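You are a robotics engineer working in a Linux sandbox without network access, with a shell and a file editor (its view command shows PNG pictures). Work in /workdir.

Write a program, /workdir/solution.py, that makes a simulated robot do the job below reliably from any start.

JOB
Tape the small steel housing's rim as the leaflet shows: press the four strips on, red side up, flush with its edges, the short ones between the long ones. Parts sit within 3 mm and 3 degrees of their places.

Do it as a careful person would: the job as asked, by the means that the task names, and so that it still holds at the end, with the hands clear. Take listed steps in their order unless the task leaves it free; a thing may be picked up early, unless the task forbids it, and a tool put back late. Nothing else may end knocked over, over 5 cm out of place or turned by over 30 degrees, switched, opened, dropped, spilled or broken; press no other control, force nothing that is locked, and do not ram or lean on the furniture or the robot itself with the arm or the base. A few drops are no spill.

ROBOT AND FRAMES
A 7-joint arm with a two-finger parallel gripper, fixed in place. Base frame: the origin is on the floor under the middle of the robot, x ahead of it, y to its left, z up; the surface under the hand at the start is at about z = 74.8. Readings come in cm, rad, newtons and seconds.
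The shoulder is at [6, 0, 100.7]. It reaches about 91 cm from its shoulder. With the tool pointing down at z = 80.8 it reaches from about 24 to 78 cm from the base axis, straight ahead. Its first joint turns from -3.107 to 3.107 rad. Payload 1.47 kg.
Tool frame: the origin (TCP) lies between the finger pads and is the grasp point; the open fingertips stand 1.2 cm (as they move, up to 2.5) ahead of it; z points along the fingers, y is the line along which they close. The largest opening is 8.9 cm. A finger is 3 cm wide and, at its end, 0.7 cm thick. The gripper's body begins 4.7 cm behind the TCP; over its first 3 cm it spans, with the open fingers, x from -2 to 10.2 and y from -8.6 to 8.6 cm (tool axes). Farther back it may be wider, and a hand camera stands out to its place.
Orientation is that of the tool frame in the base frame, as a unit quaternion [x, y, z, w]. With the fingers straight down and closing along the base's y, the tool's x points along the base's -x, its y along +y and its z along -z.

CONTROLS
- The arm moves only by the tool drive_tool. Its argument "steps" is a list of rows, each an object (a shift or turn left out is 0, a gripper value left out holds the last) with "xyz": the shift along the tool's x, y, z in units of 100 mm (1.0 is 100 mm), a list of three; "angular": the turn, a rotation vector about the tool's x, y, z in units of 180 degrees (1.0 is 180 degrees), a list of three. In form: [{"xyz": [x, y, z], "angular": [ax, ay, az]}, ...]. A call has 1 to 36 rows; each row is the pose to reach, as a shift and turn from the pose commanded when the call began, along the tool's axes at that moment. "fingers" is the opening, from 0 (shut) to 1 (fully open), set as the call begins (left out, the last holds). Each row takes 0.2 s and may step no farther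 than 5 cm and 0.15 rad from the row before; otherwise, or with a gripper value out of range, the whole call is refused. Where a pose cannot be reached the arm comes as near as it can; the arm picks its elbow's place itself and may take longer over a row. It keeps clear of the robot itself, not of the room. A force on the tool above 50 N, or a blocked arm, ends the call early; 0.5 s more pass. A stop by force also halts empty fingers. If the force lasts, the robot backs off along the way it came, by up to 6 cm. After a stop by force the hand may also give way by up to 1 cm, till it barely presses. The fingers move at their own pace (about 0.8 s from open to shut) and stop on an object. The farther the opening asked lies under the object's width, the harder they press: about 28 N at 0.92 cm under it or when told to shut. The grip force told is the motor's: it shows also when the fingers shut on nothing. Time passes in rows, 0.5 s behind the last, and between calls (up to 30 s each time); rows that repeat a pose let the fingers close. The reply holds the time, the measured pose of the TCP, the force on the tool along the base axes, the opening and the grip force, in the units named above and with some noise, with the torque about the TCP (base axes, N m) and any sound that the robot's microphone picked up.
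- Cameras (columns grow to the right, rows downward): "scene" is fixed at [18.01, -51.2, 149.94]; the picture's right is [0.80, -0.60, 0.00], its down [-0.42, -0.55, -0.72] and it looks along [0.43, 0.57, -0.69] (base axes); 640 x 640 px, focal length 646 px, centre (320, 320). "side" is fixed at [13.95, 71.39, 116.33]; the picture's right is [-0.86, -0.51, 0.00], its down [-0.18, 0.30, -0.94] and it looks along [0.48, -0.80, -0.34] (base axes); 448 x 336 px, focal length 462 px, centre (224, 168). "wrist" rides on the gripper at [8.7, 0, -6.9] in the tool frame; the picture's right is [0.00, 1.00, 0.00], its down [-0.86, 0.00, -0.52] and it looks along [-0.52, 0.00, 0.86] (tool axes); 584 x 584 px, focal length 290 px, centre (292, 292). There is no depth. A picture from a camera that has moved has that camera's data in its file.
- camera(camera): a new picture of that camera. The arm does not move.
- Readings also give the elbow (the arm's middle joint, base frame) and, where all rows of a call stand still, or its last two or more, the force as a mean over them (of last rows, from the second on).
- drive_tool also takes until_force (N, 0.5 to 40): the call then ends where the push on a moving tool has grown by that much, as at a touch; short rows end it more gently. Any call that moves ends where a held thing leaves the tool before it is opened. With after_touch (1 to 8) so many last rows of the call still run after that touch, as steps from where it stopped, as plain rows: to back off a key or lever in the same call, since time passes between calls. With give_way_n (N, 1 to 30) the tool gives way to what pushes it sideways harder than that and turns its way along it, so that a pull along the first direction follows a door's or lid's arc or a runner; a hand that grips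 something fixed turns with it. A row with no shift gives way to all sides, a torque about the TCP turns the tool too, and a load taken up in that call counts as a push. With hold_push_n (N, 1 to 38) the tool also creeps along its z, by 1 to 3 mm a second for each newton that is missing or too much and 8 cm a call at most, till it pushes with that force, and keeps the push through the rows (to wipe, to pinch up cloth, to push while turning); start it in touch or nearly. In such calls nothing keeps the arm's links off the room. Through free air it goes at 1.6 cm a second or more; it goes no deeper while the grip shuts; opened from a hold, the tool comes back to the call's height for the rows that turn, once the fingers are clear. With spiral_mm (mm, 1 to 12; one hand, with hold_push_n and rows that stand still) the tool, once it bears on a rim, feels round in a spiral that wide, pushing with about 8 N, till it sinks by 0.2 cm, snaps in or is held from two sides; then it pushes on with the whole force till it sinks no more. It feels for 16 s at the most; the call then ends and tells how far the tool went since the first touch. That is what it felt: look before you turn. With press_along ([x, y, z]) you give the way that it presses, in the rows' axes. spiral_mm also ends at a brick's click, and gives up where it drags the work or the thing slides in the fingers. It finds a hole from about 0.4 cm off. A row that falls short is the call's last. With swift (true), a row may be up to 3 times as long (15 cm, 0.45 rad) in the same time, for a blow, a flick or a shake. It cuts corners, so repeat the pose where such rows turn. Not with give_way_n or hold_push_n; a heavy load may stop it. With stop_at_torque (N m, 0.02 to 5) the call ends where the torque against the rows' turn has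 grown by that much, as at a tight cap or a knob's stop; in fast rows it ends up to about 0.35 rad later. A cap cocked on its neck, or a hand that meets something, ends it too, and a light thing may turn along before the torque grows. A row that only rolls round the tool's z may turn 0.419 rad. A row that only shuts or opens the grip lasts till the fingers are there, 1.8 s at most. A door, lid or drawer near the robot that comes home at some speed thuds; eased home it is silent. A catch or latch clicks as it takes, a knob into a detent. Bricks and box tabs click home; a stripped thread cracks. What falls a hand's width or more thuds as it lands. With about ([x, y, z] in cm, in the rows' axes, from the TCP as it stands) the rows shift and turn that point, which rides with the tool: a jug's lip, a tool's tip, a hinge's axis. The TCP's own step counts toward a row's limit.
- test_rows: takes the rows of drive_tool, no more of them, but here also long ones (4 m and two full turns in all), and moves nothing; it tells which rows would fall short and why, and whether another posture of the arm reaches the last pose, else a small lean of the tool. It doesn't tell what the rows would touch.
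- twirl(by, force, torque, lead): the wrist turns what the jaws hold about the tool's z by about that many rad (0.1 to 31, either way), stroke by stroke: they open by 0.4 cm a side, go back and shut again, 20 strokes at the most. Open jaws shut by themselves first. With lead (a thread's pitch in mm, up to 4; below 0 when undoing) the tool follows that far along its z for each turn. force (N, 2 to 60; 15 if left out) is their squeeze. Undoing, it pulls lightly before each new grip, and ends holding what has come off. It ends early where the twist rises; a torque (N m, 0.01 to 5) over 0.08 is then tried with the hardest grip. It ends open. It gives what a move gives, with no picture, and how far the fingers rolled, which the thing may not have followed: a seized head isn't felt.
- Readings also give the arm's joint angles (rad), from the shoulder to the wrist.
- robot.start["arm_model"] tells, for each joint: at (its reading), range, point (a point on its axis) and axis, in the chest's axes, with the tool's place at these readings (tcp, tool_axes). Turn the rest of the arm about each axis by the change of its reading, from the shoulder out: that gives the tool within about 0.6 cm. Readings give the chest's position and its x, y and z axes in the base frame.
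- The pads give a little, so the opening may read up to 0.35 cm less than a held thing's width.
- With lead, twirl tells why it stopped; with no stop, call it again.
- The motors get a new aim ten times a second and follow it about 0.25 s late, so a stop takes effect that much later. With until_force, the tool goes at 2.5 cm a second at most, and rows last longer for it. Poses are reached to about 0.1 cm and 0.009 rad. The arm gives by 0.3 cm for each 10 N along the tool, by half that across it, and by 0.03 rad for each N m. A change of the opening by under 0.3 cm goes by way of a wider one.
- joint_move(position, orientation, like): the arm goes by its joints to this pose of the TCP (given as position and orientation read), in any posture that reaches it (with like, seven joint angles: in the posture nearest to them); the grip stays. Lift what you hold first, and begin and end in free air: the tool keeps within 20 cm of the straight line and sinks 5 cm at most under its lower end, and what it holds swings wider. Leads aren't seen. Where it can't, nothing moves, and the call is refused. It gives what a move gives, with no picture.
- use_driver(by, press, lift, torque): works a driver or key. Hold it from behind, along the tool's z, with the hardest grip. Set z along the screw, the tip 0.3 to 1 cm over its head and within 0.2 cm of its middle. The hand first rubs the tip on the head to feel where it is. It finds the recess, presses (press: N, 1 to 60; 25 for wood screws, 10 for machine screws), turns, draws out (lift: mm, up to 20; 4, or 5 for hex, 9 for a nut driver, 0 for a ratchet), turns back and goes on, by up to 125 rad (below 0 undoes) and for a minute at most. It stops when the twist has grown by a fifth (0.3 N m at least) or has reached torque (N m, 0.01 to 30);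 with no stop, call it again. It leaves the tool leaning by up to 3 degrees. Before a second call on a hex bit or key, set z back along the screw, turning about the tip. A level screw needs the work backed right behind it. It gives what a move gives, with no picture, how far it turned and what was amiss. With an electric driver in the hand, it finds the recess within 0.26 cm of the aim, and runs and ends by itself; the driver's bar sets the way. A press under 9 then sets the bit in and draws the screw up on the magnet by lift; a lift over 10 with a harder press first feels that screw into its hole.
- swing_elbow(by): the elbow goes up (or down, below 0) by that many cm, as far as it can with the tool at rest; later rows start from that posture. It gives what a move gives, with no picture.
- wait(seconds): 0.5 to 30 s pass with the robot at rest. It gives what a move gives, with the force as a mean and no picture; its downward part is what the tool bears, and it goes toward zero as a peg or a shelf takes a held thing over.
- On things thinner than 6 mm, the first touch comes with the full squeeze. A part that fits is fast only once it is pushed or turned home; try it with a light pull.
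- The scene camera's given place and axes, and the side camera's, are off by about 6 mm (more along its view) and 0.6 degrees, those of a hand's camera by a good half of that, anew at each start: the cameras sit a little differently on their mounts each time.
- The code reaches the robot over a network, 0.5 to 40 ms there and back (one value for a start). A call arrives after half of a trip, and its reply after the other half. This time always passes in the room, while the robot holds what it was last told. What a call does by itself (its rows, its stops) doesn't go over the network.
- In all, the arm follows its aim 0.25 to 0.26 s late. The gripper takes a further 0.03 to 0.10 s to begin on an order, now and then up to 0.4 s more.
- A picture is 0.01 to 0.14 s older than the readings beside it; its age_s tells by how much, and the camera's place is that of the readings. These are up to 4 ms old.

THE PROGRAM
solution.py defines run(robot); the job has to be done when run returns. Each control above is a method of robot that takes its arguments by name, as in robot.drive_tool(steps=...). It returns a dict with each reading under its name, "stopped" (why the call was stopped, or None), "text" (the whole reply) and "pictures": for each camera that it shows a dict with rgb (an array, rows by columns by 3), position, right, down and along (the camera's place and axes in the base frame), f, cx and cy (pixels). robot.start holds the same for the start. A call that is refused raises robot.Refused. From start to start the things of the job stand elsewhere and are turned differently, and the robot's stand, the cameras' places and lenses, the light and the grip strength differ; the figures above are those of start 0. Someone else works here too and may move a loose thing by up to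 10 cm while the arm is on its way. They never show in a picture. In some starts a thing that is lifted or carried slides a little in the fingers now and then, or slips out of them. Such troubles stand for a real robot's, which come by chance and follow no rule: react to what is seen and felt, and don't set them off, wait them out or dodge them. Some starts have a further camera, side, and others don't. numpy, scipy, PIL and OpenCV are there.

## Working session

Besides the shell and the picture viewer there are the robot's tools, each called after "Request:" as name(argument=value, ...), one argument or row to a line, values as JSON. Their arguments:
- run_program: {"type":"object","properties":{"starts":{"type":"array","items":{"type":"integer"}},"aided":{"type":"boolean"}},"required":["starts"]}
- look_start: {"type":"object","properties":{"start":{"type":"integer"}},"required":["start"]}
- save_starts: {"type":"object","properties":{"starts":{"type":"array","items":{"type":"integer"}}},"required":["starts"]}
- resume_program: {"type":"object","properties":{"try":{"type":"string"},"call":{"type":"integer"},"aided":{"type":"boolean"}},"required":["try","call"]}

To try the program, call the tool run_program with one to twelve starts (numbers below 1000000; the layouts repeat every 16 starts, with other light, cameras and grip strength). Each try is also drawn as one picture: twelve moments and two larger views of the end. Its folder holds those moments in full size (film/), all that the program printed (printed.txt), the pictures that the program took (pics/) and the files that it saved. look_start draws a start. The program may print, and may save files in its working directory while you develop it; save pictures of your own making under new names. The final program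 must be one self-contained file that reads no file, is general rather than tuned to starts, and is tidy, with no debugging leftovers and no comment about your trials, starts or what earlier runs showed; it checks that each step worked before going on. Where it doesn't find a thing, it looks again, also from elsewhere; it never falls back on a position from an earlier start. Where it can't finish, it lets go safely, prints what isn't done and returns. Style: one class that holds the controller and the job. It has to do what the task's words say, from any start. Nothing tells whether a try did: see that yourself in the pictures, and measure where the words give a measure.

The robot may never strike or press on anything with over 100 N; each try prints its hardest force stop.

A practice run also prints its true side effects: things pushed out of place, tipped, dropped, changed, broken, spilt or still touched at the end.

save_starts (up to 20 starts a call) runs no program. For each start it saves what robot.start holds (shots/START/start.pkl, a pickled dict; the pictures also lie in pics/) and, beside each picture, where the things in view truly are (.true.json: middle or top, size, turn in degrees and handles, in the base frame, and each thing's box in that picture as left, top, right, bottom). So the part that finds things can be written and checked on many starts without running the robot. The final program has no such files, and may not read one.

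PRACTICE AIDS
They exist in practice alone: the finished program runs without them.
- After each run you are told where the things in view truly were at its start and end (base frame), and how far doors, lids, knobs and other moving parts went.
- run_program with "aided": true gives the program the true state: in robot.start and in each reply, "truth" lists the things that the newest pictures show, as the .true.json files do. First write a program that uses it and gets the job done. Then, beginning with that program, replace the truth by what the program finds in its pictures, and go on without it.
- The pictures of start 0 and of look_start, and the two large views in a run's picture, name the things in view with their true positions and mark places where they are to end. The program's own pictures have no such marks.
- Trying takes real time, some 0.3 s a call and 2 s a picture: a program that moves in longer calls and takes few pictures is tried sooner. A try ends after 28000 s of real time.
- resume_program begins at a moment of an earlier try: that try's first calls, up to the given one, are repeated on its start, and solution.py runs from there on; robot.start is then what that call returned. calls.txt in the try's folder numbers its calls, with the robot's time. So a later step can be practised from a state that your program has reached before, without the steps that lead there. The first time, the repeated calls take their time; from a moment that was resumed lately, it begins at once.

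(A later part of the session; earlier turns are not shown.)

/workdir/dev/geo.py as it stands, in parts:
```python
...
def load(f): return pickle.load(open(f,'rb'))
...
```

Request:
run_program(
  starts=[8],
  aided=true,
)

```text
start 8: the program ran to its end; ended at 212 s after 150 calls; force stops 0; side effects: none; picture: runs/019_start8/film.png
truly, at the start (base frame, cm): long foam tape strip middle [58.9, 30.1, 77.7], turned -90.0 degrees; long foam tape strip middle [64.9, 28.5, 77.7], turned -90.0 degrees; short foam tape strip middle [58.8, -22.5, 78.1], turned -91.0 degrees; short foam tape strip middle [64.8, -22.9, 78.1], turned -88.0 degrees; small steel housing middle [57.3, 0.3, 78.7], turned -90.0 degrees
truly, at the end (base frame, cm): long foam tape strip middle [58.9, 30.1, 77.7], turned -90.0 degrees; long foam tape strip middle [64.9, 28.5, 77.7], turned -90.0 degrees; short foam tape strip middle [41.4, -14.9, 74.1], turned -91.0 degrees; short foam tape strip middle [34.9, -14.7, 74.1], turned -89.0 degrees; small steel housing middle [57.3, 0.3, 78.7], turned -90.0 degrees
.86, -0.18, 0.04]]
waited shove from [ 41.4 -14.9  74.1] [z76.87 [41.4, -14.9, 74.1] [74.0, 74.2] y-91.0 t0 w3.16 g5.2 F[10.31, 0.25, -3.81]]
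pinch 15 1.7 0.07 (np.float64(76.92), -0.04) (np.float64(76.93), -0.13, 1.8, 3.5) stopped in row 3: the force on the tool changed by as much as was asked; the commanded pose now lies on the row's line, as far along as the tool got [z76.98 [41.4, -14.9, 74.1] [74.0, 74.2] y-91.0 t0 w1.73 g1.1 F[1.0, -0.1, 1.9]]
pinch 15 1.5 0.07 (np.float64(76.82), 0.22) (np.float64(76.92), 1.15, 1.84, 7.0) stopped in row 3: the force on the tool changed by as much as was asked; the commanded pose now lies on the row's line, as far along as the tool got [z76.92 [41.4, -14.9, 74.1] [74.0, 74.2] y-91.0 t0 w1.84 g7.3 F[0.1, 0.6, -0.6]]
pinch 15 1.0 0.07 (np.float64(76.91), -0.01) (np.float64(76.94), -0.03, 1.73, 15.8) stopped in row 3: the force on the tool changed by as much as was asked; the commanded pose now lies on the row's line, as far along as the tool got [z76.94 [41.4, -14.9, 74.1] [74.0, 74.2] y-91.0 t0 w1.73 g15.1 F[0.8, 0.3, 0.1]]
after shove from [ 41.4 -14.9  74.1] [z76.96 [41.4, -14.9, 74.1] [74.0, 74.2] y-91.0 t0 w3.01 g1.3 F[3.22, 0.43, 2.19]]
fallen shove from [ 35.  -14.7  74.2] [z76.85 [34.9, -14.7, 74.1] [74.0, 74.2] y-89.0 t0 w3.12 g4.1 F[8.25, 1.09, -2.09]]
waited shove from [ 34.9 -14.7  74.1] [z76.87 [34.9, -14.7, 74.1] [74.0, 74.2] y-89.0 t0 w3.2 g5.0 F[11.47, 1.38, -3.4]]
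pinch 30 1.7 0.07 (np.float64(76.97), -0.07) (np.float64(76.96), -0.07, 1.93, 4.9) stopped in row 3: the force on the tool changed by as much as was asked; the commanded pose now lies on the row's line, as far along as the tool got [z77.00 [34.9, -14.7, 74.1] [74.0, 74.2] y-89.0 t0 w1.82 g4.1 F[0.2, 0.4, 0.2]]
pinch 30 1.5 0.07 (np.float64(77.05), -0.02) (np.float64(77.03), 0.3, 1.84, 6.9) stopped in row 4: the force on the tool changed by as much as was asked; the commanded pose now lies on the row's line, as far along as the tool got [z77.11 [34.9, -14.7, 74.1] [74.0, 74.2] y-89.0 t0 w1.53 g0.1 F[0.5, -0.2, 2.3]]
pinch 30 1.0 0.07 (np.float64(76.92), -0.12) (np.float64(76.93), 0.53, 1.89, 20.3) stopped in row 2: the force on the tool changed by as much as was asked; the commanded pose now lies on the row's line, as far along as the tool got [z76.93 [34.9, -14.7, 74.1] [74.0, 74.2] y-89.0 t0 w1.89 g20.7 F[-0.3, -0.6, 0.4]]
after shove from [ 34.9 -14.7  74.1] [z76.98 [34.9, -14.7, 74.1] [74.0, 74.2] y-89.0 t0 w3.0 g1.7 F[8.39, 1.57, -1.55]]
```

```bash
cd /workdir; cat runs/019_start8/printed.txt | cut -c1-300
```

```text
fallen shove from [ 42.  -14.9  74.1] [z76.83 [41.4, -14.9, 74.1] [74.0, 74.2] y-91.0 t0 w2.97 g0.6 F[0.86, -0.18, 0.04]]
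waited shove from [ 41.4 -14.9  74.1] [z76.87 [41.4, -14.9, 74.1] [74.0, 74.2] y-91.0 t0 w3.16 g5.2 F[10.31, 0.25, -3.81]]
pinch 15 1.7 0.07 (np.float64(76.92), -0.04) (np.float64(76.93), -0.13, 1.8, 3.5) stopped in row 3: the force on the tool changed by as much as was asked; the commanded pose now lies on the row's line, as far along as the tool got [z76.98 [41.4, -14.9, 74.1] [74.0, 74.2] y-91.0 t0 w1.73 g1.1 F[1.0, 
pinch 15 1.5 0.07 (np.float64(76.82), 0.22) (np.float64(76.92), 1.15, 1.84, 7.0) stopped in row 3: the force on the tool changed by as much as was asked; the commanded pose now lies on the row's line, as far along as the tool got [z76.92 [41.4, -14.9, 74.1] [74.0, 74.2] y-91.0 t0 w1.84 g7.3 F[0.1, 0
pinch 15 1.0 0.07 (np.float64(76.91), -0.01) (np.float64(76.94), -0.03, 1.73, 15.8) stopped in row 3: the force on the tool changed by as much as was asked; the commanded pose now lies on the row's line, as far along as the tool got [z76.94 [41.4, -14.9, 74.1] [74.0, 74.2] y-91.0 t0 w1.73 g15.1 F[0.
after shove from [ 41.4 -14.9  74.1] [z76.96 [41.4, -14.9, 74.1] [74.0, 74.2] y-91.0 t0 w3.01 g1.3 F[3.22, 0.43, 2.19]]
fallen shove from [ 35.  -14.7  74.2] [z76.85 [34.9, -14.7, 74.1] [74.0, 74.2] y-89.0 t0 w3.12 g4.1 F[8.25, 1.09, -2.09]]
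waited shove from [ 34.9 -14.7  74.1] [z76.87 [34.9, -14.7, 74.1] [74.0, 74.2] y-89.0 t0 w3.2 g5.0 F[11.47, 1.38, -3.4]]
pinch 30 1.7 0.07 (np.float64(76.97), -0.07) (np.float64(76.96), -0.07, 1.93, 4.9) stopped in row 3: the force on the tool changed by as much as was asked; the commanded pose now lies on the row's line, as far along as the tool got [z77.00 [34.9, -14.7, 74.1] [74.0, 74.2] y-89.0 t0 w1.82 g4.1 F[0.2,
pinch 30 1.5 0.07 (np.float64(77.05), -0.02) (np.float64(77.03), 0.3, 1.84, 6.9) stopped in row 4: the force on the tool changed by as much as was asked; the commanded pose now lies on the row's line, as far along as the tool got [z77.11 [34.9, -14.7, 74.1] [74.0, 74.2] y-89.0 t0 w1.53 g0.1 F[0.5, -
pinch 30 1.0 0.07 (np.float64(76.92), -0.12) (np.float64(76.93), 0.53, 1.89, 20.3) stopped in row 2: the force on the tool changed by as much as was asked; the commanded pose now lies on the row's line, as far along as the tool got [z76.93 [34.9, -14.7, 74.1] [74.0, 74.2] y-89.0 t0 w1.89 g20.7 F[-0.
after shove from [ 34.9 -14.7  74.1] [z76.98 [34.9, -14.7, 74.1] [74.0, 74.2] y-89.0 t0 w3.0 g1.7 F[8.39, 1.57, -1.55]]
```

```bash
cd /workdir; cat > dev/t_spot.py <<'E'
import numpy as np, cv2, pickle, json, time, glob
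HALF=np.array([12.,8.]); RIM=2.; TABLE=74.8
def project(view,P):
    d=(np.asarray(P)-view['eye'])@view['axes']
    return view['centre']+view['f']*d[...,:2]/np.maximum(d[...,2:],.1)
def mk(p): return dict(rgb=p['rgb'],eye=np.array(p['position'],float),axes=np.column_stack([p['right'],p['down'],p['along']]),f=p['f'],centre=np.array([p['cx'],p['cy']]))
def plan_view(view,image,origin,across,along,shape,fill=0):
    K=np.array([[view['f'],0,view['centre'][0]-.5],[0,view['f'],view['centre'][1]-.5],[0,0,1]])
    H=K@view['axes'].T@np.column_stack([across,along,origin-view['eye']])
    return cv2.warpPerspective(image,H,shape,flags=cv2.INTER_LINEAR|cv2.WARP_INVERSE_MAP,borderValue=fill)
def spot(view):
    cell,n=.25,440; level=TABLE+8
    lab=cv2.GaussianBlur(cv2.cvtColor(view['rgb'],cv2.COLOR_RGB2LAB).astype(np.float32),(0,0),1.)
    mid=np.array([55.,0,level]); best=(-1,)
    for yaw in np.radians(np.arange(0,180,3)):
        u=np.array([np.cos(yaw),np.sin(yaw),0]); v=np.array([-u[1],u[0],0]); o=mid-(u+v)*cell*n/2
        flat=plan_view(view,lab,o,u*cell,v*cell,(n,n),(np.nan,)*3)
        maps=[]
        for ax in (0,1):
            g=np.nan_to_num(np.roll(flat,1,ax)-np.roll(flat,-1,ax))
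            g=np.linalg.norm(cv2.blur(g,(9,1) if ax==0 else (1,9)),axis=2); g=g/(g+8)
            L=int(2*(HALF[ax]-RIM)/cell*.9)|1
            maps.append(cv2.blur(g,(L,1) if ax==0 else (1,L)))
        for k in np.exp(np.arange(-.24,.241,.02)):
            z=view['eye'][2]-(view['eye'][2]-level)/k
            if abs(z-level)>6: continue
            sides=[]
            for ax in (0,1):
                for sg in (-1,1):
                    a,b,c=(np.roll(maps[ax],-sg*int(round((HALF[1-ax]-d)*k/cell)),ax) for d in (0,RIM,RIM/2))
                    sides.append(np.sqrt(a*b)-c)
            s=np.mean(sides,0)+np.min(sides,0); j,i=np.unravel_index(s.argmax(),s.shape)
            if s[j,i]>best[0]:
                p=o+u*i*cell+v*j*cell; best=(s[j,i],view['eye']+(p-view['eye'])/k,yaw)
    return best
if __name__=='__main__':
  np.set_printoptions(precision=2,suppress=True)
  for k in range(16):
    s=pickle.load(open(f'shots/{k}/start.pkl','rb')); T=json.load(open(glob.glob(f'shots/{k}/pics/*scene.true.json')[0]))
    c=np.array([t for t in T['things'] if 'housing' in t['name']][0]['centre'])+[0,0,3.5]
    o=[]
    for cam in ('scene','wrist'):
        t=time.time(); b=spot(mk(s['pictures'][cam])); o.append(f'{cam} {b[0]:.2f} {b[1]-c} {np.degrees(b[2]):.0f} {time.time()-t:.1f}s')
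    print(k,*o,np.array(s['position']))
E
python3 dev/t_spot.py; cat shots/0/pics/000_wrist.json
```

```text
0 scene 1.45 [ 0.2 -0.8  0.6] 90 8.7s wrist 1.34 [-0.3  0.2  0.6] 90 16.8s [ 45.44   8.82 102.21]
{"position": [36.7, 8.87, 109.14], "right": [-0.0001, 1.0, 0.0022], "down": [0.8562, -0.001, 0.5167], "along": [0.5167, 0.0018, -0.8562], "f": 290.0, "cx": 292.0, "cy": 292.0, "age_s": 0.042}Traceback (most recent call last):
  File "/workdir/dev/t_spot.py", line 40, in <module>
    c=np.array([t for t in T['things'] if 'housing' in t['name']][0]['centre'])+[0,0,3.5]
               ~~~~~~~~~~~~~~~~~~~~~~~~~~~~~~~~~~~~~~~~~~~~~~~~~~^^^
IndexError: list index out of range
```

View /workdir/all_wrist.png

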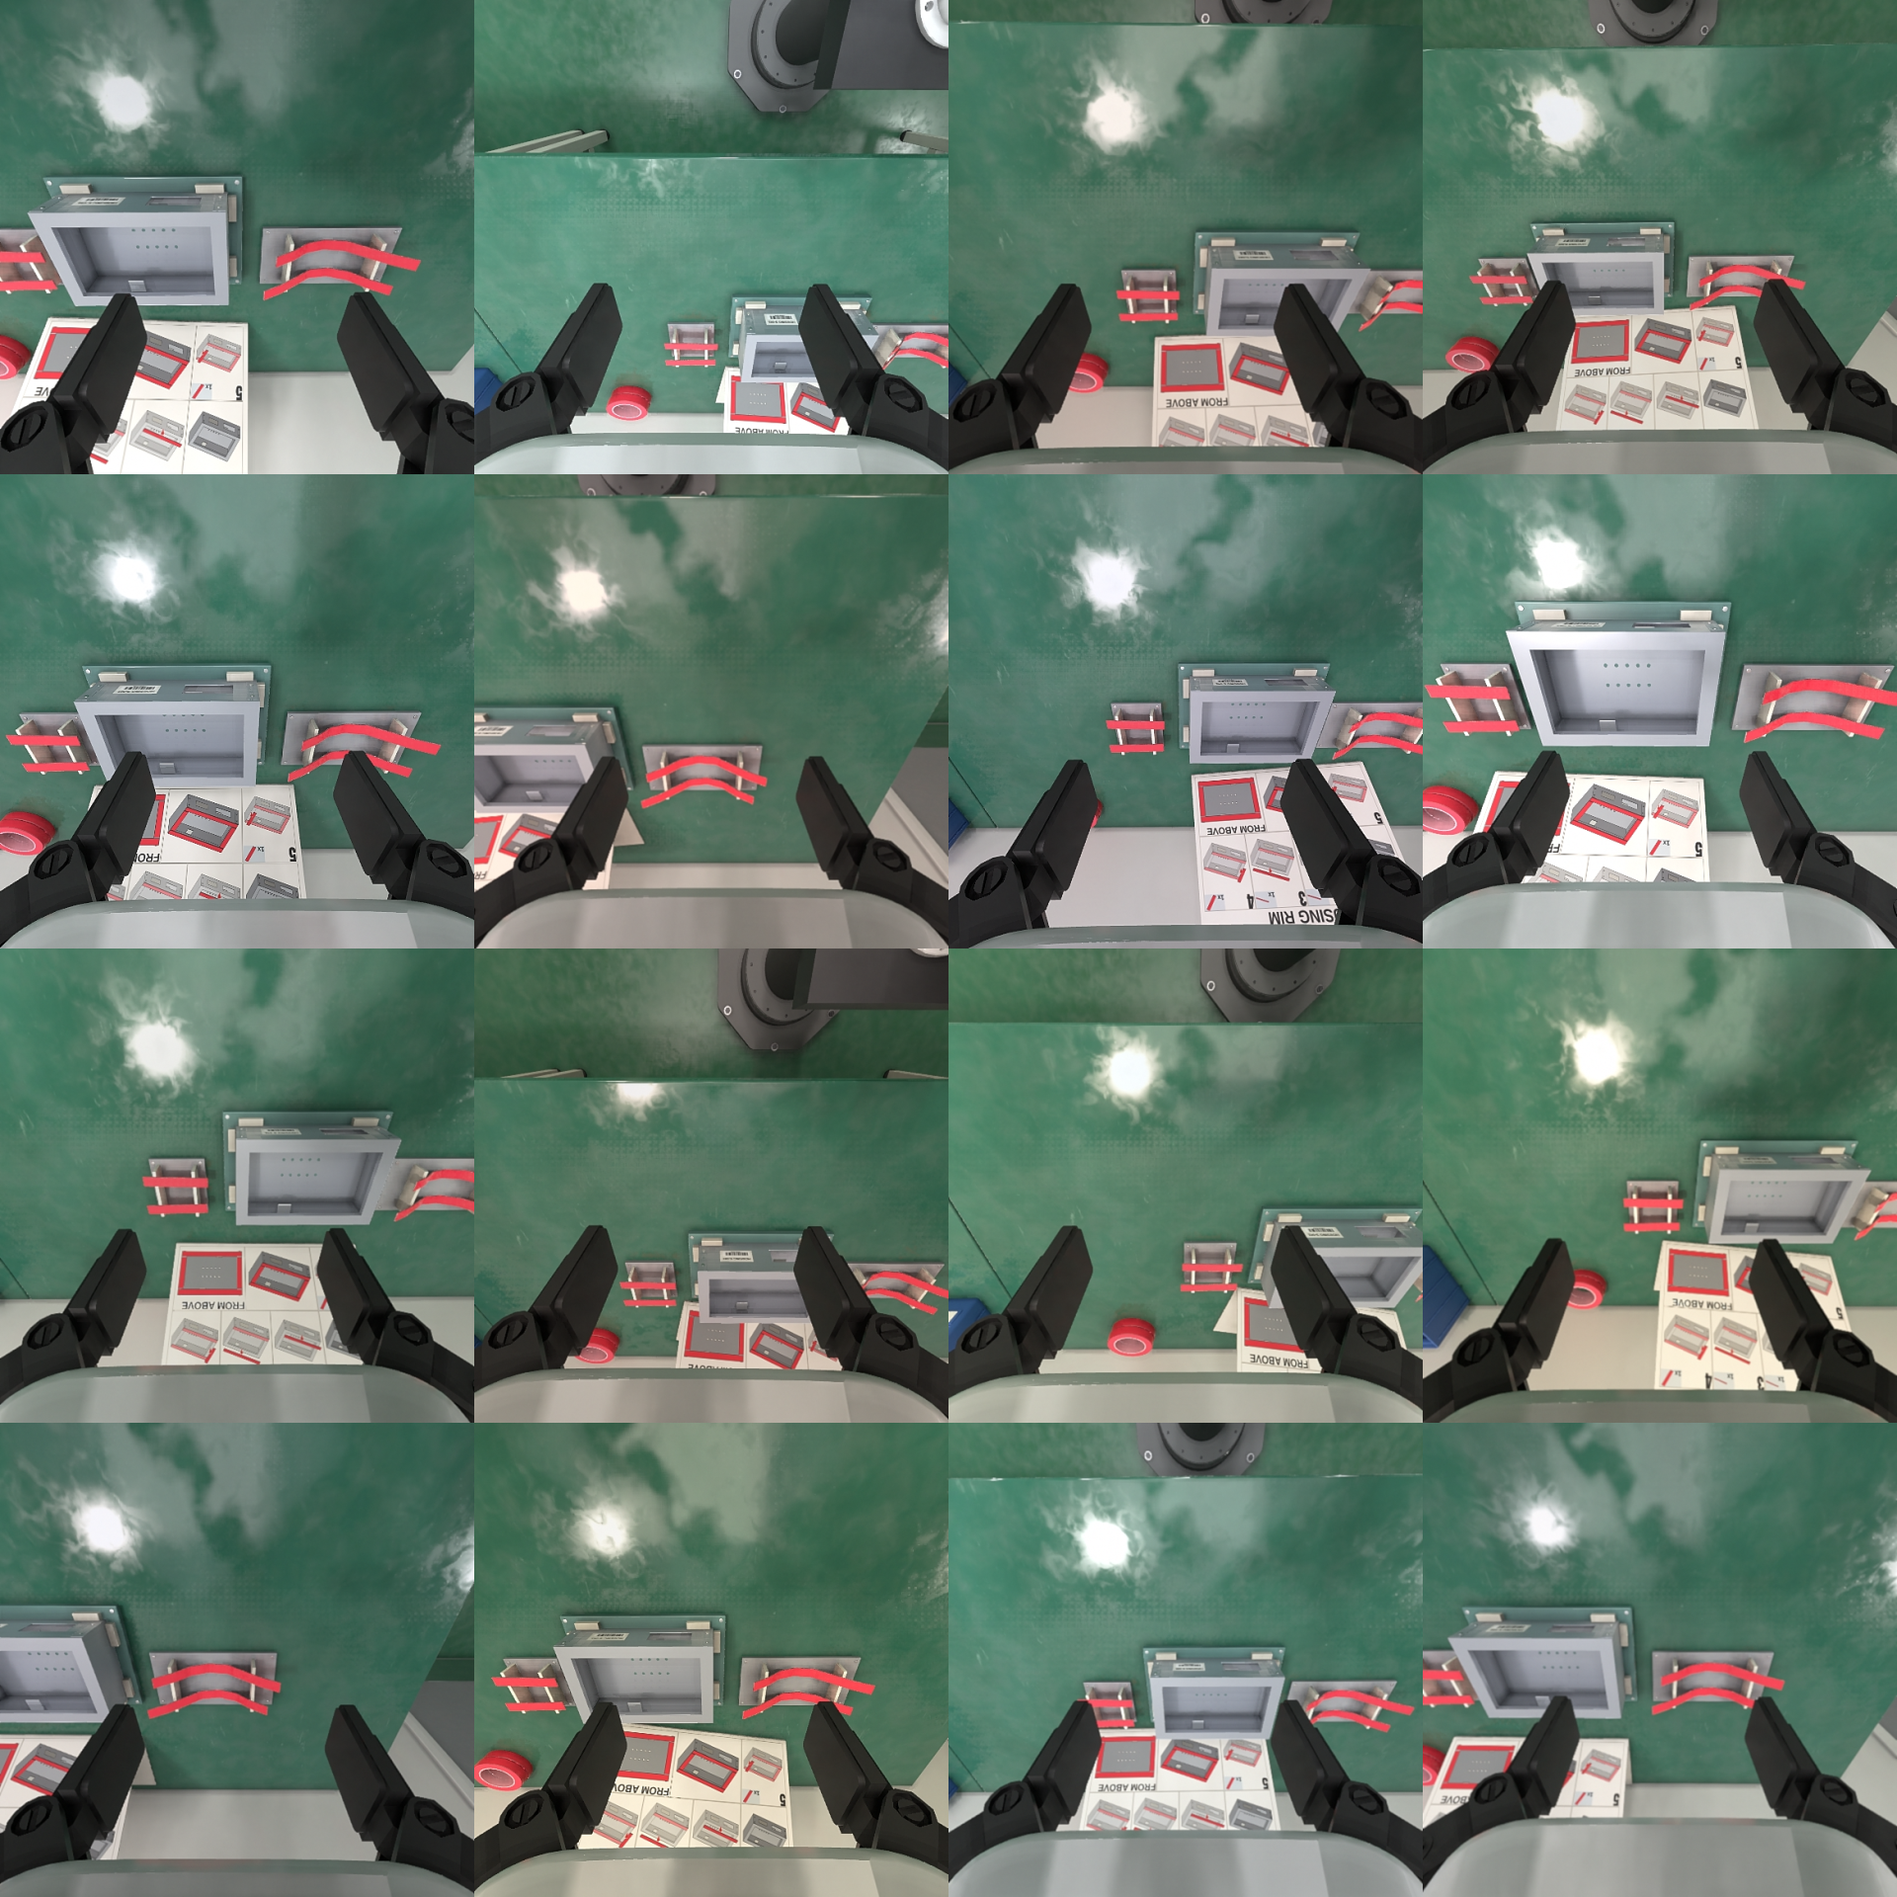

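```bash
cd /workdir; python3 - <<'E'
s=open('dev/t_spot.py').read()
a=s.index('def spot'); b=s.index("if __name__")
new='''def spot(view):
    cell,n,level=.33,300,TABLE+8
    lab=cv2.GaussianBlur(cv2.cvtColor(view['rgb'],cv2.COLOR_RGB2LAB).astype(np.float32),(0,0),1.2)
    heights=view['eye'][2]-(view['eye'][2]-level)*np.exp(np.arange(-.3,.3,.025))
    best=(-1,); pad=55
    for yaw in np.radians(np.arange(0,180,4)):
        u=np.array([np.cos(yaw),np.sin(yaw),0]); v=np.cross([0,0,1.],u); o=np.array([55.,0,level])-(u+v)*cell*n/2
        flat=plan_view(view,lab,o,u*cell,v*cell,(n,n),(np.nan,)*3)
        maps=[]
        for ax in (0,1):
            img=flat if ax==0 else flat.transpose(1,0,2)
            g=cv2.blur(np.nan_to_num(img[2:]-img[:-2]),(7,1)); g=np.sqrt(np.einsum('ijk,ijk->ij',g,g))
            g=cv2.blur(g/(g+8),(int(1.8*(HALF[ax]-RIM)/cell)|1,1))
            maps.append(np.pad(g,((pad+1,pad+1),(0,0))))
        for z in heights[abs(heights-level)<6]:
            k=(view['eye'][2]-level)/(view['eye'][2]-z)
            sides=[]
            for ax in (0,1):
                for sg in (-1,1):
                    a,b,c=(maps[ax][pad+sg*int(round((HALF[1-ax]-d)*k/cell)):][:n] for d in (0,RIM,RIM/2))
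                    sides.append((np.sqrt(abs(a*b))-c) if ax==0 else (np.sqrt(abs(a*b))-c).T)
            s=sum(sides)/4+np.minimum(np.minimum(*sides[:2]),np.minimum(*sides[2:])); j,i=np.unravel_index(s.argmax(),s.shape)
            if s[j,i]>best[0]:
                p=o+u*i*cell+v*j*cell; best=(s[j,i],view['eye']+(p-view['eye'])/k,yaw)
    return best
'''
s=s[:a]+new+s[b:]
s=s.replace("T=json.load(open(glob.glob(f'shots/{k}/pics/*scene.true.json')[0]))","T={'things':sum([json.load(open(f))['things'] for f in glob.glob(f'shots/{k}/pics/*.true.json')],[])}")
s=s.replace("c=np.array([t for t in T['things'] if 'housing' in t['name']][0]['centre'])+[0,0,3.5]","c=np.array(([t for t in T['things'] if 'housing' in t['name']]+[{'centre':[0,0,0]}])[0]['centre'])+[0,0,3.5]")
s=s.replace("np.array(s['position']))","np.array(s['position']),s['pictures']['wrist']['f'],c)")
open('dev/t_spot.py','w').write(s)
E
python3 dev/t_spot.py
```

```text
0 scene 1.36 [ 0.15 -0.67  0.6 ] 88 2.1s wrist 1.22 [-0.16  0.15  0.6 ] 92 2.7s [ 45.44   8.82 102.21] 290.0 [57.3 -4.7 82.2]
1 scene 1.39 [63.44 -9.36 77.69] 88 1.8s wrist 0.54 [ 79.42 -17.49  79.3 ] 0 2.7s [ 25.78 -28.21 102.84] 290.0 [0.  0.  3.5]
2 scene 1.29 [0.67 1.5  0.6 ] 88 1.7s wrist 0.87 [-0.73 -0.77  0.6 ] 88 2.5s [ 40.36 -25.95 103.46] 290.0 [62.3 -9.7 82.2]
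3 scene 1.46 [-1.04  0.67  0.6 ] 92 1.6s wrist 0.79 [-1.01  0.57  0.6 ] 88 2.2s [ 39.1    1.89 109.23] 290.0 [62.3 -9.7 82.2]
4 scene 1.43 [ 1.14 -0.82 -1.16] 88 1.7s wrist 1.05 [ 0.12  0.29 -0.73] 92 2.8s [ 42.99   9.76 101.84] 290.0 [57.3  0.3 82.2]
5 scene 1.26 [-0.97 -1.31  0.6 ] 92 1.3s wrist 0.44 [-0.54  4.84  0.6 ] 88 2.2s [ 41.2   21.14 102.13] 290.0 [62.3 -9.7 82.2]
6 scene 1.32 [ 0.21  0.58 -1.25] 88 1.7s wrist 1.37 [-0.62 -0.48  0.6 ] 92 1.9s [ 40.39 -22.56 110.55] 290.0 [57.3 -9.7 82.2]
7 scene 1.25 [-0.32  0.19  0.6 ] 92 1.8s wrist 1.28 [ 0.02 -0.17 -0.71] 88 2.9s [ 52.16  -5.14 101.36] 290.0 [57.3 -9.7 82.2]
8 scene 1.14 [-0.7  -1.68  0.6 ] 88 1.5s wrist 1.12 [ 0.35 -0.32 -1.02] 92 1.8s [ 46.2  -12.03 107.44] 290.0 [57.3  0.3 82.2]
9 scene 1.48 [0.13 0.43 0.6 ] 92 1.7s wrist 0.60 [13.01 -9.15  0.6 ] 172 2.4s [ 28.94 -24.57 102.43] 290.0 [ 62.3 -14.7  82.2]
10 scene 1.23 [63.23 -0.62 79.3 ] 88 1.0s wrist 0.39 [61.23  1.21 79.3 ] 92 1.8s [ 35.34 -27.86 101.69] 290.0 [0.  0.  3.5]
11 scene 1.48 [0.63 0.79 0.6 ] 92 1.1s wrist 0.98 [ 0.01 -0.38  0.6 ] 88 1.5s [ 41.17 -21.15 108.69] 290.0 [57.3  0.3 82.2]
12 scene 1.38 [-1.01 -0.58  0.6 ] 88 1.0s wrist 0.50 [-0.76 10.86  0.6 ] 96 1.8s [ 43.7   23.56 104.57] 290.0 [57.3 -9.7 82.2]
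13 scene 1.42 [-1.59 -1.6   0.6 ] 92 1.5s wrist 1.23 [-0.63  0.3   0.6 ] 88 2.0s [ 41.3   12.21 106.53] 290.0 [57.3  0.3 82.2]
14 scene 1.29 [ 0.83 -0.86 -2.46] 92 1.1s wrist 1.12 [-0.72  0.26  0.6 ] 92 1.8s [ 38.87  -5.09 109.05] 290.0 [62.3  0.3 82.2]
15 scene 1.41 [-1.59 -1.6   0.6 ] 92 1.8s wrist 1.11 [-0.13  0.4  -0.92] 88 2.5s [ 42.83  19.53 105.48] 290.0 [57.3  0.3 82.2]
```

```bash
cd /workdir; cat > dev/core.py <<'E'
"""Tape the rim of the small steel housing: two long foam strips, then two short ones between them."""
from types import SimpleNamespace

import cv2
import numpy as np
from scipy.ndimage import map_coordinates
from scipy.optimize import least_squares
from scipy.spatial.transform import Rotation

UP = np.array([0., 0., 1.])
TABLE = 74.8
HALF = np.array([12., 8.])
RIM = 2.
DEPTH = 8.2
LONG, SHORT, WIDE, THICK = 23.8, 11.4, 1.9, .2
SHOULDER = np.array([6., 0., 100.7])
LENS = np.array([8.7, 0., -6.9])
TIP, PAD, SPAN = 2.5, 1.5, 8.9


def turn(vector):
    return Rotation.from_rotvec(vector).as_matrix()


def upright(heading, pitch=0.):
    x = np.array([np.cos(heading), np.sin(heading), 0.])
    return np.column_stack([x, np.cross(x, UP), -UP]) @ turn([0., pitch, 0.])


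def wrap(angle):
    return (angle + np.pi) % (2 * np.pi) - np.pi


class Taper:
    def __init__(self, robot):
        self.robot = robot
        self.note(robot.start)
        self.mount = np.zeros(6)
        self.housing = None

    def note(self, reply):
        self.reply = reply
        self.position = np.array(reply['position'], float)
        self.axes = Rotation.from_quat(reply['orientation']).as_matrix()

    @staticmethod
    def heading(axes):
        return np.arctan2(axes[0, 1], -axes[1, 1])

    @staticmethod
    def reaches(position, axes):
        wrist = position - 24.7 * axes[:, 2] - SHOULDER
        along = wrist @ axes[:, 2]
        across = np.linalg.norm(wrist - along * axes[:, 2])
        return np.hypot(across - 7.6, along) < 63.7 and np.hypot(*position[:2]) > 27

    def within_reach(self, position, axes):
        inward = (SHOULDER - position) * [1, 1, 0]
        for share in np.arange(0, .4, .01):
            if self.reaches(position + share * inward, axes):
                return position + share * inward
        return position

    def follow(self, poses, **options):
        rows = [{'xyz': (self.axes.T @ (position - self.position) / 10).tolist(),
                 'angular': (Rotation.from_matrix(self.axes.T @ axes).as_rotvec() / np.pi).tolist()}
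                for position, axes in poses]
        self.note(self.robot.drive_tool(steps=rows, **options))
        return self.reply['stopped']

    def move(self, position, axes=None, step=3., **options):
        axes = self.axes if axes is None else axes
        while True:
            swing = self.heading(axes) - self.heading(self.axes)
            tilt = Rotation.from_matrix((turn(swing * UP) @ self.axes).T @ axes).as_rotvec()
            way = position - self.position
            count = 1 + int(max(np.linalg.norm(way) / step, (abs(swing) + np.linalg.norm(tilt)) / .12))
            poses = [(self.position + share * way, turn(share * swing * UP) @ self.axes @ turn(share * tilt))
                     for share in np.arange(1, min(count, 35) + 1) / count]
            stopped = self.follow(poses + poses[-1:], **options)
            if stopped or count <= 35 or np.linalg.norm(self.position - poses[-1][0]) > 1:
                return stopped

    def fingers(self, width):
        self.note(self.robot.drive_tool(steps=[{}] * 3, fingers=width / SPAN))

    def home(self, position, heading):
        bearing = np.arctan2(position[1], position[0])
        self.note(self.robot.joint_move(
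            position=position.tolist(), orientation=Rotation.from_matrix(upright(heading)).as_quat().tolist(),
            like=[bearing, .2, 0., 1.8, 0., 1.2, bearing - heading]))

    def view(self, picture):
        return SimpleNamespace(
            rgb=picture['rgb'], eye=np.array(picture['position'], float), focal=picture['f'],
            axes=np.column_stack([picture['right'], picture['down'], picture['along']]),
            centre=np.array([picture['cx'], picture['cy']]) - .5, tool=(self.position, self.axes))

    def snap(self):
        self.note(self.robot.camera(camera='wrist'))
        return self.view(self.reply['pictures']['wrist'])

    def look_from(self, target, heading, height, aside=0.):
        level = upright(heading)
        eye = height * (UP + .21 * level[:, 0]) + aside * level[:, 1]
        leans = sorted(((roll, pitch) for roll in (0, -.2, .2, -.4, .4) for pitch in (0, -.15, .15, -.3, .3)),
                       key=lambda lean: abs(lean[0]) + 2 * abs(lean[1]))
        poses = []
        for roll, pitch in leans:
            axes = level @ turn([0, pitch, 0]) @ turn([roll, 0, 0])
            if abs(np.arctan2(aside, height) - roll) < .6:
                poses.append((target + turn(pitch * level[:, 1]) @ eye - axes @ LENS, axes))
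        position, axes = next((pose for pose in poses if self.reaches(*pose)), poses[0])
        self.move(self.within_reach(position, axes), axes)
        return self.snap()
E
cat > dev/e17.py <<'E'

import pickle
def run(robot):
    h=Taper(robot); out={}
    h.home(np.array([50.,0,105]),0.); h.snap(); T=h.reply['truth']+robot.start['truth']
    c=np.array([t for t in T if 'housing' in t['name']][0]['centre'])+[0,0,3.5]
    h.fingers(3.)
    def L(name,*a):
        v=h.look_from(*a); out[name]=(vars(v),h.reply['truth']); print(name,h.position,h.reply['joint angles'],h.reply['stopped'])
    q=np.pi/2
    L('h0',c,0,24.)
    L('h1',c,q,32.,6.); L('h2',c+[0,5,0],q,16.,-2.)
    for i,a in enumerate((-10,0,10)): L(f'l{i}',c+[0,27,-4],q,34.,a)
    for i,a in enumerate((-9,0,9)): L(f'm{i}',c+[7.6,28,-4],q,29.,a)
    L('h3',c,-q,32.,6.); L('h4',c+[0,-5,0],-q,16.,-2.)
    for i,a in enumerate((-10,0,10)): L(f's{i}',c+[0,-27,-4],-q,34.,a)
    for i,a in enumerate((-6,0,6)): L(f't{i}',c+[7.5,-23,-4],-q,20.,a)
    out['c']=c
    pickle.dump(out,open('data.pkl','wb'))
E
cat dev/core.py dev/e17.py > solution.py
```

```text
(no output)
```

Request:
run_program(
  starts=[0,2,9,14,21,23,28,35],
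  aided=true,
)

```text
start 0: the program crashed; ended at 4 s after 2 calls; force stops 0; side effects: none; picture: runs/020_start0/film.png
truly, at the start (base frame, cm): long foam tape strip middle [58.9, 25.1, 77.7], turned -90.0 degrees; long foam tape strip middle [64.9, 23.5, 77.7], turned -90.0 degrees; short foam tape strip middle [58.8, -27.5, 78.1], turned -91.0 degrees; short foam tape strip middle [64.8, -27.9, 78.1], turned -88.0 degrees; small steel housing middle [57.3, -4.7, 78.7], turned -90.0 degrees
truly, at the end (base frame, cm): long foam tape strip middle [58.9, 25.1, 77.7], turned -90.0 degrees; long foam tape strip middle [64.9, 23.5, 77.7], turned -90.0 degrees; short foam tape strip middle [58.8, -27.5, 78.1], turned -91.0 degrees; short foam tape strip middle [64.8, -27.9, 78.1], turned -88.0 degrees; small steel housing middle [57.3, -4.7, 78.7], turned -90.0 degrees; taping leaflet middle [88.0, -10.5, 87.3], turned -93.0 degrees
Traceback (most recent call last):
  File "solution.py", line 120, in run
    h.home(np.array([50.,0,105]),0.); h.snap(); T=h.reply['truth']+robot.start['truth']
                                      ~~~~~~^^
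  File "solution.py", line 100, in snap
    self.note(self.robot.camera(camera='wrist'))
    ~~~~~~~~~^^^^^^^^^^^^^^^^^^^^^^^^^^^^^^^^^^^
  File "solution.py", line 43, in note
    self.position = np.array(reply['position'], float)
                             ~~~~~^^^^^^^^^^^^
KeyError: 'position'

start 2: the program crashed; ended at 4 s after 2 calls; force stops 0; side effects: none; picture: runs/020_start2/film.png
truly, at the start (base frame, cm): long foam tape strip middle [63.9, 20.1, 77.7], turned -90.0 degrees; long foam tape strip middle [69.9, 18.5, 77.7], turned -90.0 degrees; short foam tape strip middle [63.8, -32.5, 78.1], turned -91.0 degrees; short foam tape strip middle [69.8, -32.9, 78.1], turned -88.0 degrees; small steel housing middle [62.3, -9.7, 78.7], turned -90.0 degrees
truly, at the end (base frame, cm): long foam tape strip middle [63.9, 20.1, 77.7], turned -90.0 degrees; long foam tape strip middle [69.9, 18.5, 77.7], turned -90.0 degrees; short foam tape strip middle [63.8, -32.5, 78.1], turned -91.0 degrees; short foam tape strip middle [69.8, -32.9, 78.1], turned -88.0 degrees; small steel housing middle [62.3, -9.7, 78.7], turned -90.0 degrees
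Traceback (most recent call last):
  File "solution.py", line 120, in run
    h.home(np.array([50.,0,105]),0.); h.snap(); T=h.reply['truth']+robot.start['truth']
                                      ~~~~~~^^
  File "solution.py", line 100, in snap
    self.note(self.robot.camera(camera='wrist'))
    ~~~~~~~~~^^^^^^^^^^^^^^^^^^^^^^^^^^^^^^^^^^^
  File "solution.py", line 43, in note
    self.position = np.array(reply['position'], float)
                             ~~~~~^^^^^^^^^^^^
KeyError: 'position'

start 9: the program crashed; ended at 3 s after 2 calls; force stops 0; side effects: none; picture: runs/020_start9/film.png
truly, at the start (base frame, cm): long foam tape strip middle [63.9, 15.1, 77.7], turned -90.0 degrees; long foam tape strip middle [69.9, 13.5, 77.7], turned -90.0 degrees; short foam tape strip middle [63.8, -37.5, 78.1], turned -91.0 degrees; short foam tape strip middle [69.8, -37.9, 78.1], turned -89.0 degrees; small steel housing middle [62.3, -14.7, 78.7], turned -90.0 degrees
truly, at the end (base frame, cm): long foam tape strip middle [63.9, 15.1, 77.7], turned -90.0 degrees; long foam tape strip middle [69.9, 13.5, 77.7], turned -90.0 degrees; short foam tape strip middle [63.8, -37.5, 78.1], turned -91.0 degrees; short foam tape strip middle [69.8, -37.9, 78.1], turned -89.0 degrees; small steel housing middle [62.3, -14.7, 78.7], turned -90.0 degrees
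Traceback (most recent call last):
  File "solution.py", line 120, in run
    h.home(np.array([50.,0,105]),0.); h.snap(); T=h.reply['truth']+robot.start['truth']
                                      ~~~~~~^^
  File "solution.py", line 100, in snap
    self.note(self.robot.camera(camera='wrist'))
    ~~~~~~~~~^^^^^^^^^^^^^^^^^^^^^^^^^^^^^^^^^^^
  File "solution.py", line 43, in note
    self.position = np.array(reply['position'], float)
                             ~~~~~^^^^^^^^^^^^
KeyError: 'position'

start 14: the program crashed; ended at 4 s after 2 calls; force stops 0; side effects: none; picture: runs/020_start14/film.png
truly, at the start (base frame, cm): long foam tape strip middle [63.9, 30.1, 77.7], turned -90.0 degrees; long foam tape strip middle [69.9, 28.5, 77.7], turned -90.0 degrees; short foam tape strip middle [63.8, -22.5, 78.1], turned -91.0 degrees; short foam tape strip middle [69.8, -22.9, 78.1], turned -88.0 degrees; small steel housing middle [62.3, 0.3, 78.7], turned -90.0 degrees
truly, at the end (base frame, cm): long foam tape strip middle [63.9, 30.1, 77.7], turned -90.0 degrees; long foam tape strip middle [69.9, 28.5, 77.7], turned -90.0 degrees; short foam tape strip middle [63.8, -22.5, 78.1], turned -91.0 degrees; short foam tape strip middle [69.8, -22.9, 78.1], turned -88.0 degrees; small steel housing middle [62.3, 0.3, 78.7], turned -90.0 degrees; taping leaflet middle [84.8, -6.9, 87.3], turned -89.0 degrees
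Traceback (most recent call last):
  File "solution.py", line 120, in run
    h.home(np.array([50.,0,105]),0.); h.snap(); T=h.reply['truth']+robot.start['truth']
                                      ~~~~~~^^
  File "solution.py", line 100, in snap
    self.note(self.robot.camera(camera='wrist'))
    ~~~~~~~~~^^^^^^^^^^^^^^^^^^^^^^^^^^^^^^^^^^^
  File "solution.py", line 43, in note
    self.position = np.array(reply['position'], float)
                             ~~~~~^^^^^^^^^^^^
KeyError: 'position'

start 21: the program crashed; ended at 4 s after 2 calls; force stops 0; side effects: none; picture: runs/020_start21/film.png
truly, at the start (base frame, cm): long foam tape strip middle [63.9, 20.1, 77.7], turned -90.0 degrees; long foam tape strip middle [69.9, 18.5, 77.7], turned -90.0 degrees; short foam tape strip middle [63.8, -32.5, 78.1], turned -91.0 degrees; short foam tape strip middle [69.8, -32.9, 78.1], turned -88.0 degrees; small steel housing middle [62.3, -9.7, 78.7], turned -90.0 degrees
truly, at the end (base frame, cm): long foam tape strip middle [63.9, 20.1, 77.7], turned -90.0 degrees; long foam tape strip middle [69.9, 18.5, 77.7], turned -90.0 degrees; short foam tape strip middle [63.8, -32.5, 78.1], turned -91.0 degrees; short foam tape strip middle [69.8, -32.9, 78.1], turned -88.0 degrees; small steel housing middle [62.3, -9.7, 78.7], turned -90.0 degrees
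Traceback (most recent call last):
  File "solution.py", line 120, in run
    h.home(np.array([50.,0,105]),0.); h.snap(); T=h.reply['truth']+robot.start['truth']
                                      ~~~~~~^^
  File "solution.py", line 100, in snap
    self.note(self.robot.camera(camera='wrist'))
    ~~~~~~~~~^^^^^^^^^^^^^^^^^^^^^^^^^^^^^^^^^^^
  File "solution.py", line 43, in note
    self.position = np.array(reply['position'], float)
                             ~~~~~^^^^^^^^^^^^
KeyError: 'position'

start 23: the program crashed; ended at 4 s after 2 calls; force stops 0; side effects: none; picture: runs/020_start23/film.png
truly, at the start (base frame, cm): long foam tape strip middle [58.9, 20.1, 77.7], turned -90.0 degrees; long foam tape strip middle [64.9, 18.5, 77.7], turned -90.0 degrees; short foam tape strip middle [58.8, -32.5, 78.1], turned -91.0 degrees; short foam tape strip middle [64.8, -32.9, 78.1], turned -88.0 degrees; small steel housing middle [57.3, -9.7, 78.7], turned -90.0 degrees
truly, at the end (base frame, cm): long foam tape strip middle [58.9, 20.1, 77.7], turned -90.0 degrees; long foam tape strip middle [64.9, 18.5, 77.7], turned -90.0 degrees; short foam tape strip middle [58.8, -32.5, 78.1], turned -91.0 degrees; short foam tape strip middle [64.8, -32.9, 78.1], turned -88.0 degrees; small steel housing middle [57.3, -9.7, 78.7], turned -90.0 degrees
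Traceback (most recent call last):
  File "solution.py", line 120, in run
    h.home(np.array([50.,0,105]),0.); h.snap(); T=h.reply['truth']+robot.start['truth']
                                      ~~~~~~^^
  File "solution.py", line 100, in snap
    self.note(self.robot.camera(camera='wrist'))
    ~~~~~~~~~^^^^^^^^^^^^^^^^^^^^^^^^^^^^^^^^^^^
  File "solution.py", line 43, in note
    self.position = np.array(reply['position'], float)
                             ~~~~~^^^^^^^^^^^^
KeyError: 'position'

start 28: the program crashed; ended at 3 s after 2 calls; force stops 0; side effects: none; picture: runs/020_start28/film.png
truly, at the start (base frame, cm): long foam tape strip middle [58.9, 20.1, 77.7], turned -90.0 degrees; long foam tape strip middle [64.9, 18.5, 77.7], turned -90.0 degrees; short foam tape strip middle [58.8, -32.5, 78.1], turned -91.0 degrees; short foam tape strip middle [64.8, -32.9, 78.1], turned -89.0 degrees; small steel housing middle [57.3, -9.7, 78.7], turned -90.0 degrees
truly, at the end (base frame, cm): long foam tape strip middle [58.9, 20.1, 77.7], turned -90.0 degrees; long foam tape strip middle [64.9, 18.5, 77.7], turned -90.0 degrees; short foam tape strip middle [58.8, -32.5, 78.1], turned -91.0 degrees; short foam tape strip middle [64.8, -32.9, 78.1], turned -89.0 degrees; small steel housing middle [57.3, -9.7, 78.7], turned -90.0 degrees
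Traceback (most recent call last):
  File "solution.py", line 120, in run
    h.home(np.array([50.,0,105]),0.); h.snap(); T=h.reply['truth']+robot.start['truth']
                                      ~~~~~~^^
  File "solution.py", line 100, in snap
    self.note(self.robot.camera(camera='wrist'))
    ~~~~~~~~~^^^^^^^^^^^^^^^^^^^^^^^^^^^^^^^^^^^
  File "solution.py", line 43, in note
    self.position = np.array(reply['position'], float)
                             ~~~~~^^^^^^^^^^^^
KeyError: 'position'

start 35: the program crashed; ended at 4 s after 2 calls; force stops 0; side effects: none; picture: runs/020_start35/film.png
truly, at the start (base frame, cm): long foam tape strip middle [63.9, 20.1, 77.7], turned -90.0 degrees; long foam tape strip middle [69.9, 18.5, 77.7], turned -90.0 degrees; short foam tape strip middle [63.8, -32.5, 78.1], turned -91.0 degrees; short foam tape strip middle [69.8, -32.9, 78.1], turned -88.0 degrees; small steel housing middle [62.3, -9.7, 78.7], turned -90.0 degrees
truly, at the end (base frame, cm): long foam tape strip middle [63.9, 20.1, 77.7], turned -90.0 degrees; long foam tape strip middle [69.9, 18.5, 77.7], turned -90.0 degrees; short foam tape strip middle [63.8, -32.5, 78.1], turned -91.0 degrees; short foam tape strip middle [69.8, -32.9, 78.1], turned -88.0 degrees; small steel housing middle [62.3, -9.7, 78.7], turned -90.0 degrees; taping leaflet middle [87.4, 0.1, 87.3], turned -86.0 degrees
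Traceback (most recent call last):
  File "solution.py", line 120, in run
    h.home(np.array([50.,0,105]),0.); h.snap(); T=h.reply['truth']+robot.start['truth']
                                      ~~~~~~^^
  File "solution.py", line 100, in snap
    self.note(self.robot.camera(camera='wrist'))
    ~~~~~~~~~^^^^^^^^^^^^^^^^^^^^^^^^^^^^^^^^^^^
  File "solution.py", line 43, in note
    self.position = np.array(reply['position'], float)
                             ~~~~~^^^^^^^^^^^^
KeyError: 'position'
```

```bash
cd /workdir; python3 - <<'E'
s=open('dev/core.py').read()
s=s.replace("""        self.note(self.robot.camera(camera='wrist'))
        return self.view(self.reply['pictures']['wrist'])""","""        return self.view(self.robot.camera(camera='wrist')['pictures']['wrist'])""")
open('dev/core.py','w').write(s)
s=open('dev/e17.py').read()
s=s.replace("h=Taper(robot); out={}","h=Taper(Spy(robot)); out={}").replace("h.reply['truth']","h.robot.truth").replace("; print(name,h.position,h.reply['joint angles'],h.reply['stopped'])","")
s=s.replace("import pickle\n","""import pickle
class Spy:
    def __init__(s,r): s.r=r; s.start=r.start; s.truth=r.start.get('truth')
    def __getattr__(s,n):
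        f=getattr(s.r,n)
        def g(**k):
            d=f(**k)
            if n=='camera': s.truth=d.get('truth')
            if 'out of reach' in d['text'] or d.get('stopped'): print('!!',n,d['text'][-300:])
            return d
        return g
""")
open('dev/e17.py','w').write(s)
E
cat dev/core.py dev/e17.py > solution.py
```

```text
(no output)
```

Request:
run_program(
  starts=[14],
  aided=true,
)

```text
start 14: the program ran to its end; ended at 43 s after 37 calls; force stops 0; side effects: none; picture: runs/021_start14/film.png
truly, at the start (base frame, cm): long foam tape strip middle [63.9, 30.1, 77.7], turned -90.0 degrees; long foam tape strip middle [69.9, 28.5, 77.7], turned -90.0 degrees; short foam tape strip middle [63.8, -22.5, 78.1], turned -91.0 degrees; short foam tape strip middle [69.8, -22.9, 78.1], turned -88.0 degrees; small steel housing middle [62.3, 0.3, 78.7], turned -90.0 degrees
truly, at the end (base frame, cm): long foam tape strip middle [63.9, 30.1, 77.7], turned -90.0 degrees; long foam tape strip middle [69.9, 28.5, 77.7], turned -90.0 degrees; short foam tape strip middle [63.8, -22.5, 78.1], turned -91.0 degrees; short foam tape strip middle [69.8, -22.9, 78.1], turned -88.0 degrees; small steel housing middle [62.3, 0.3, 78.7], turned -90.0 degrees; taping leaflet middle [84.8, -6.9, 87.3], turned -89.0 degrees; tape roll middle [93.8, -42.0, 77.0], turned -40.0 degrees; tape roll middle [93.8, -41.7, 75.0], turned -90.0 degrees
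```

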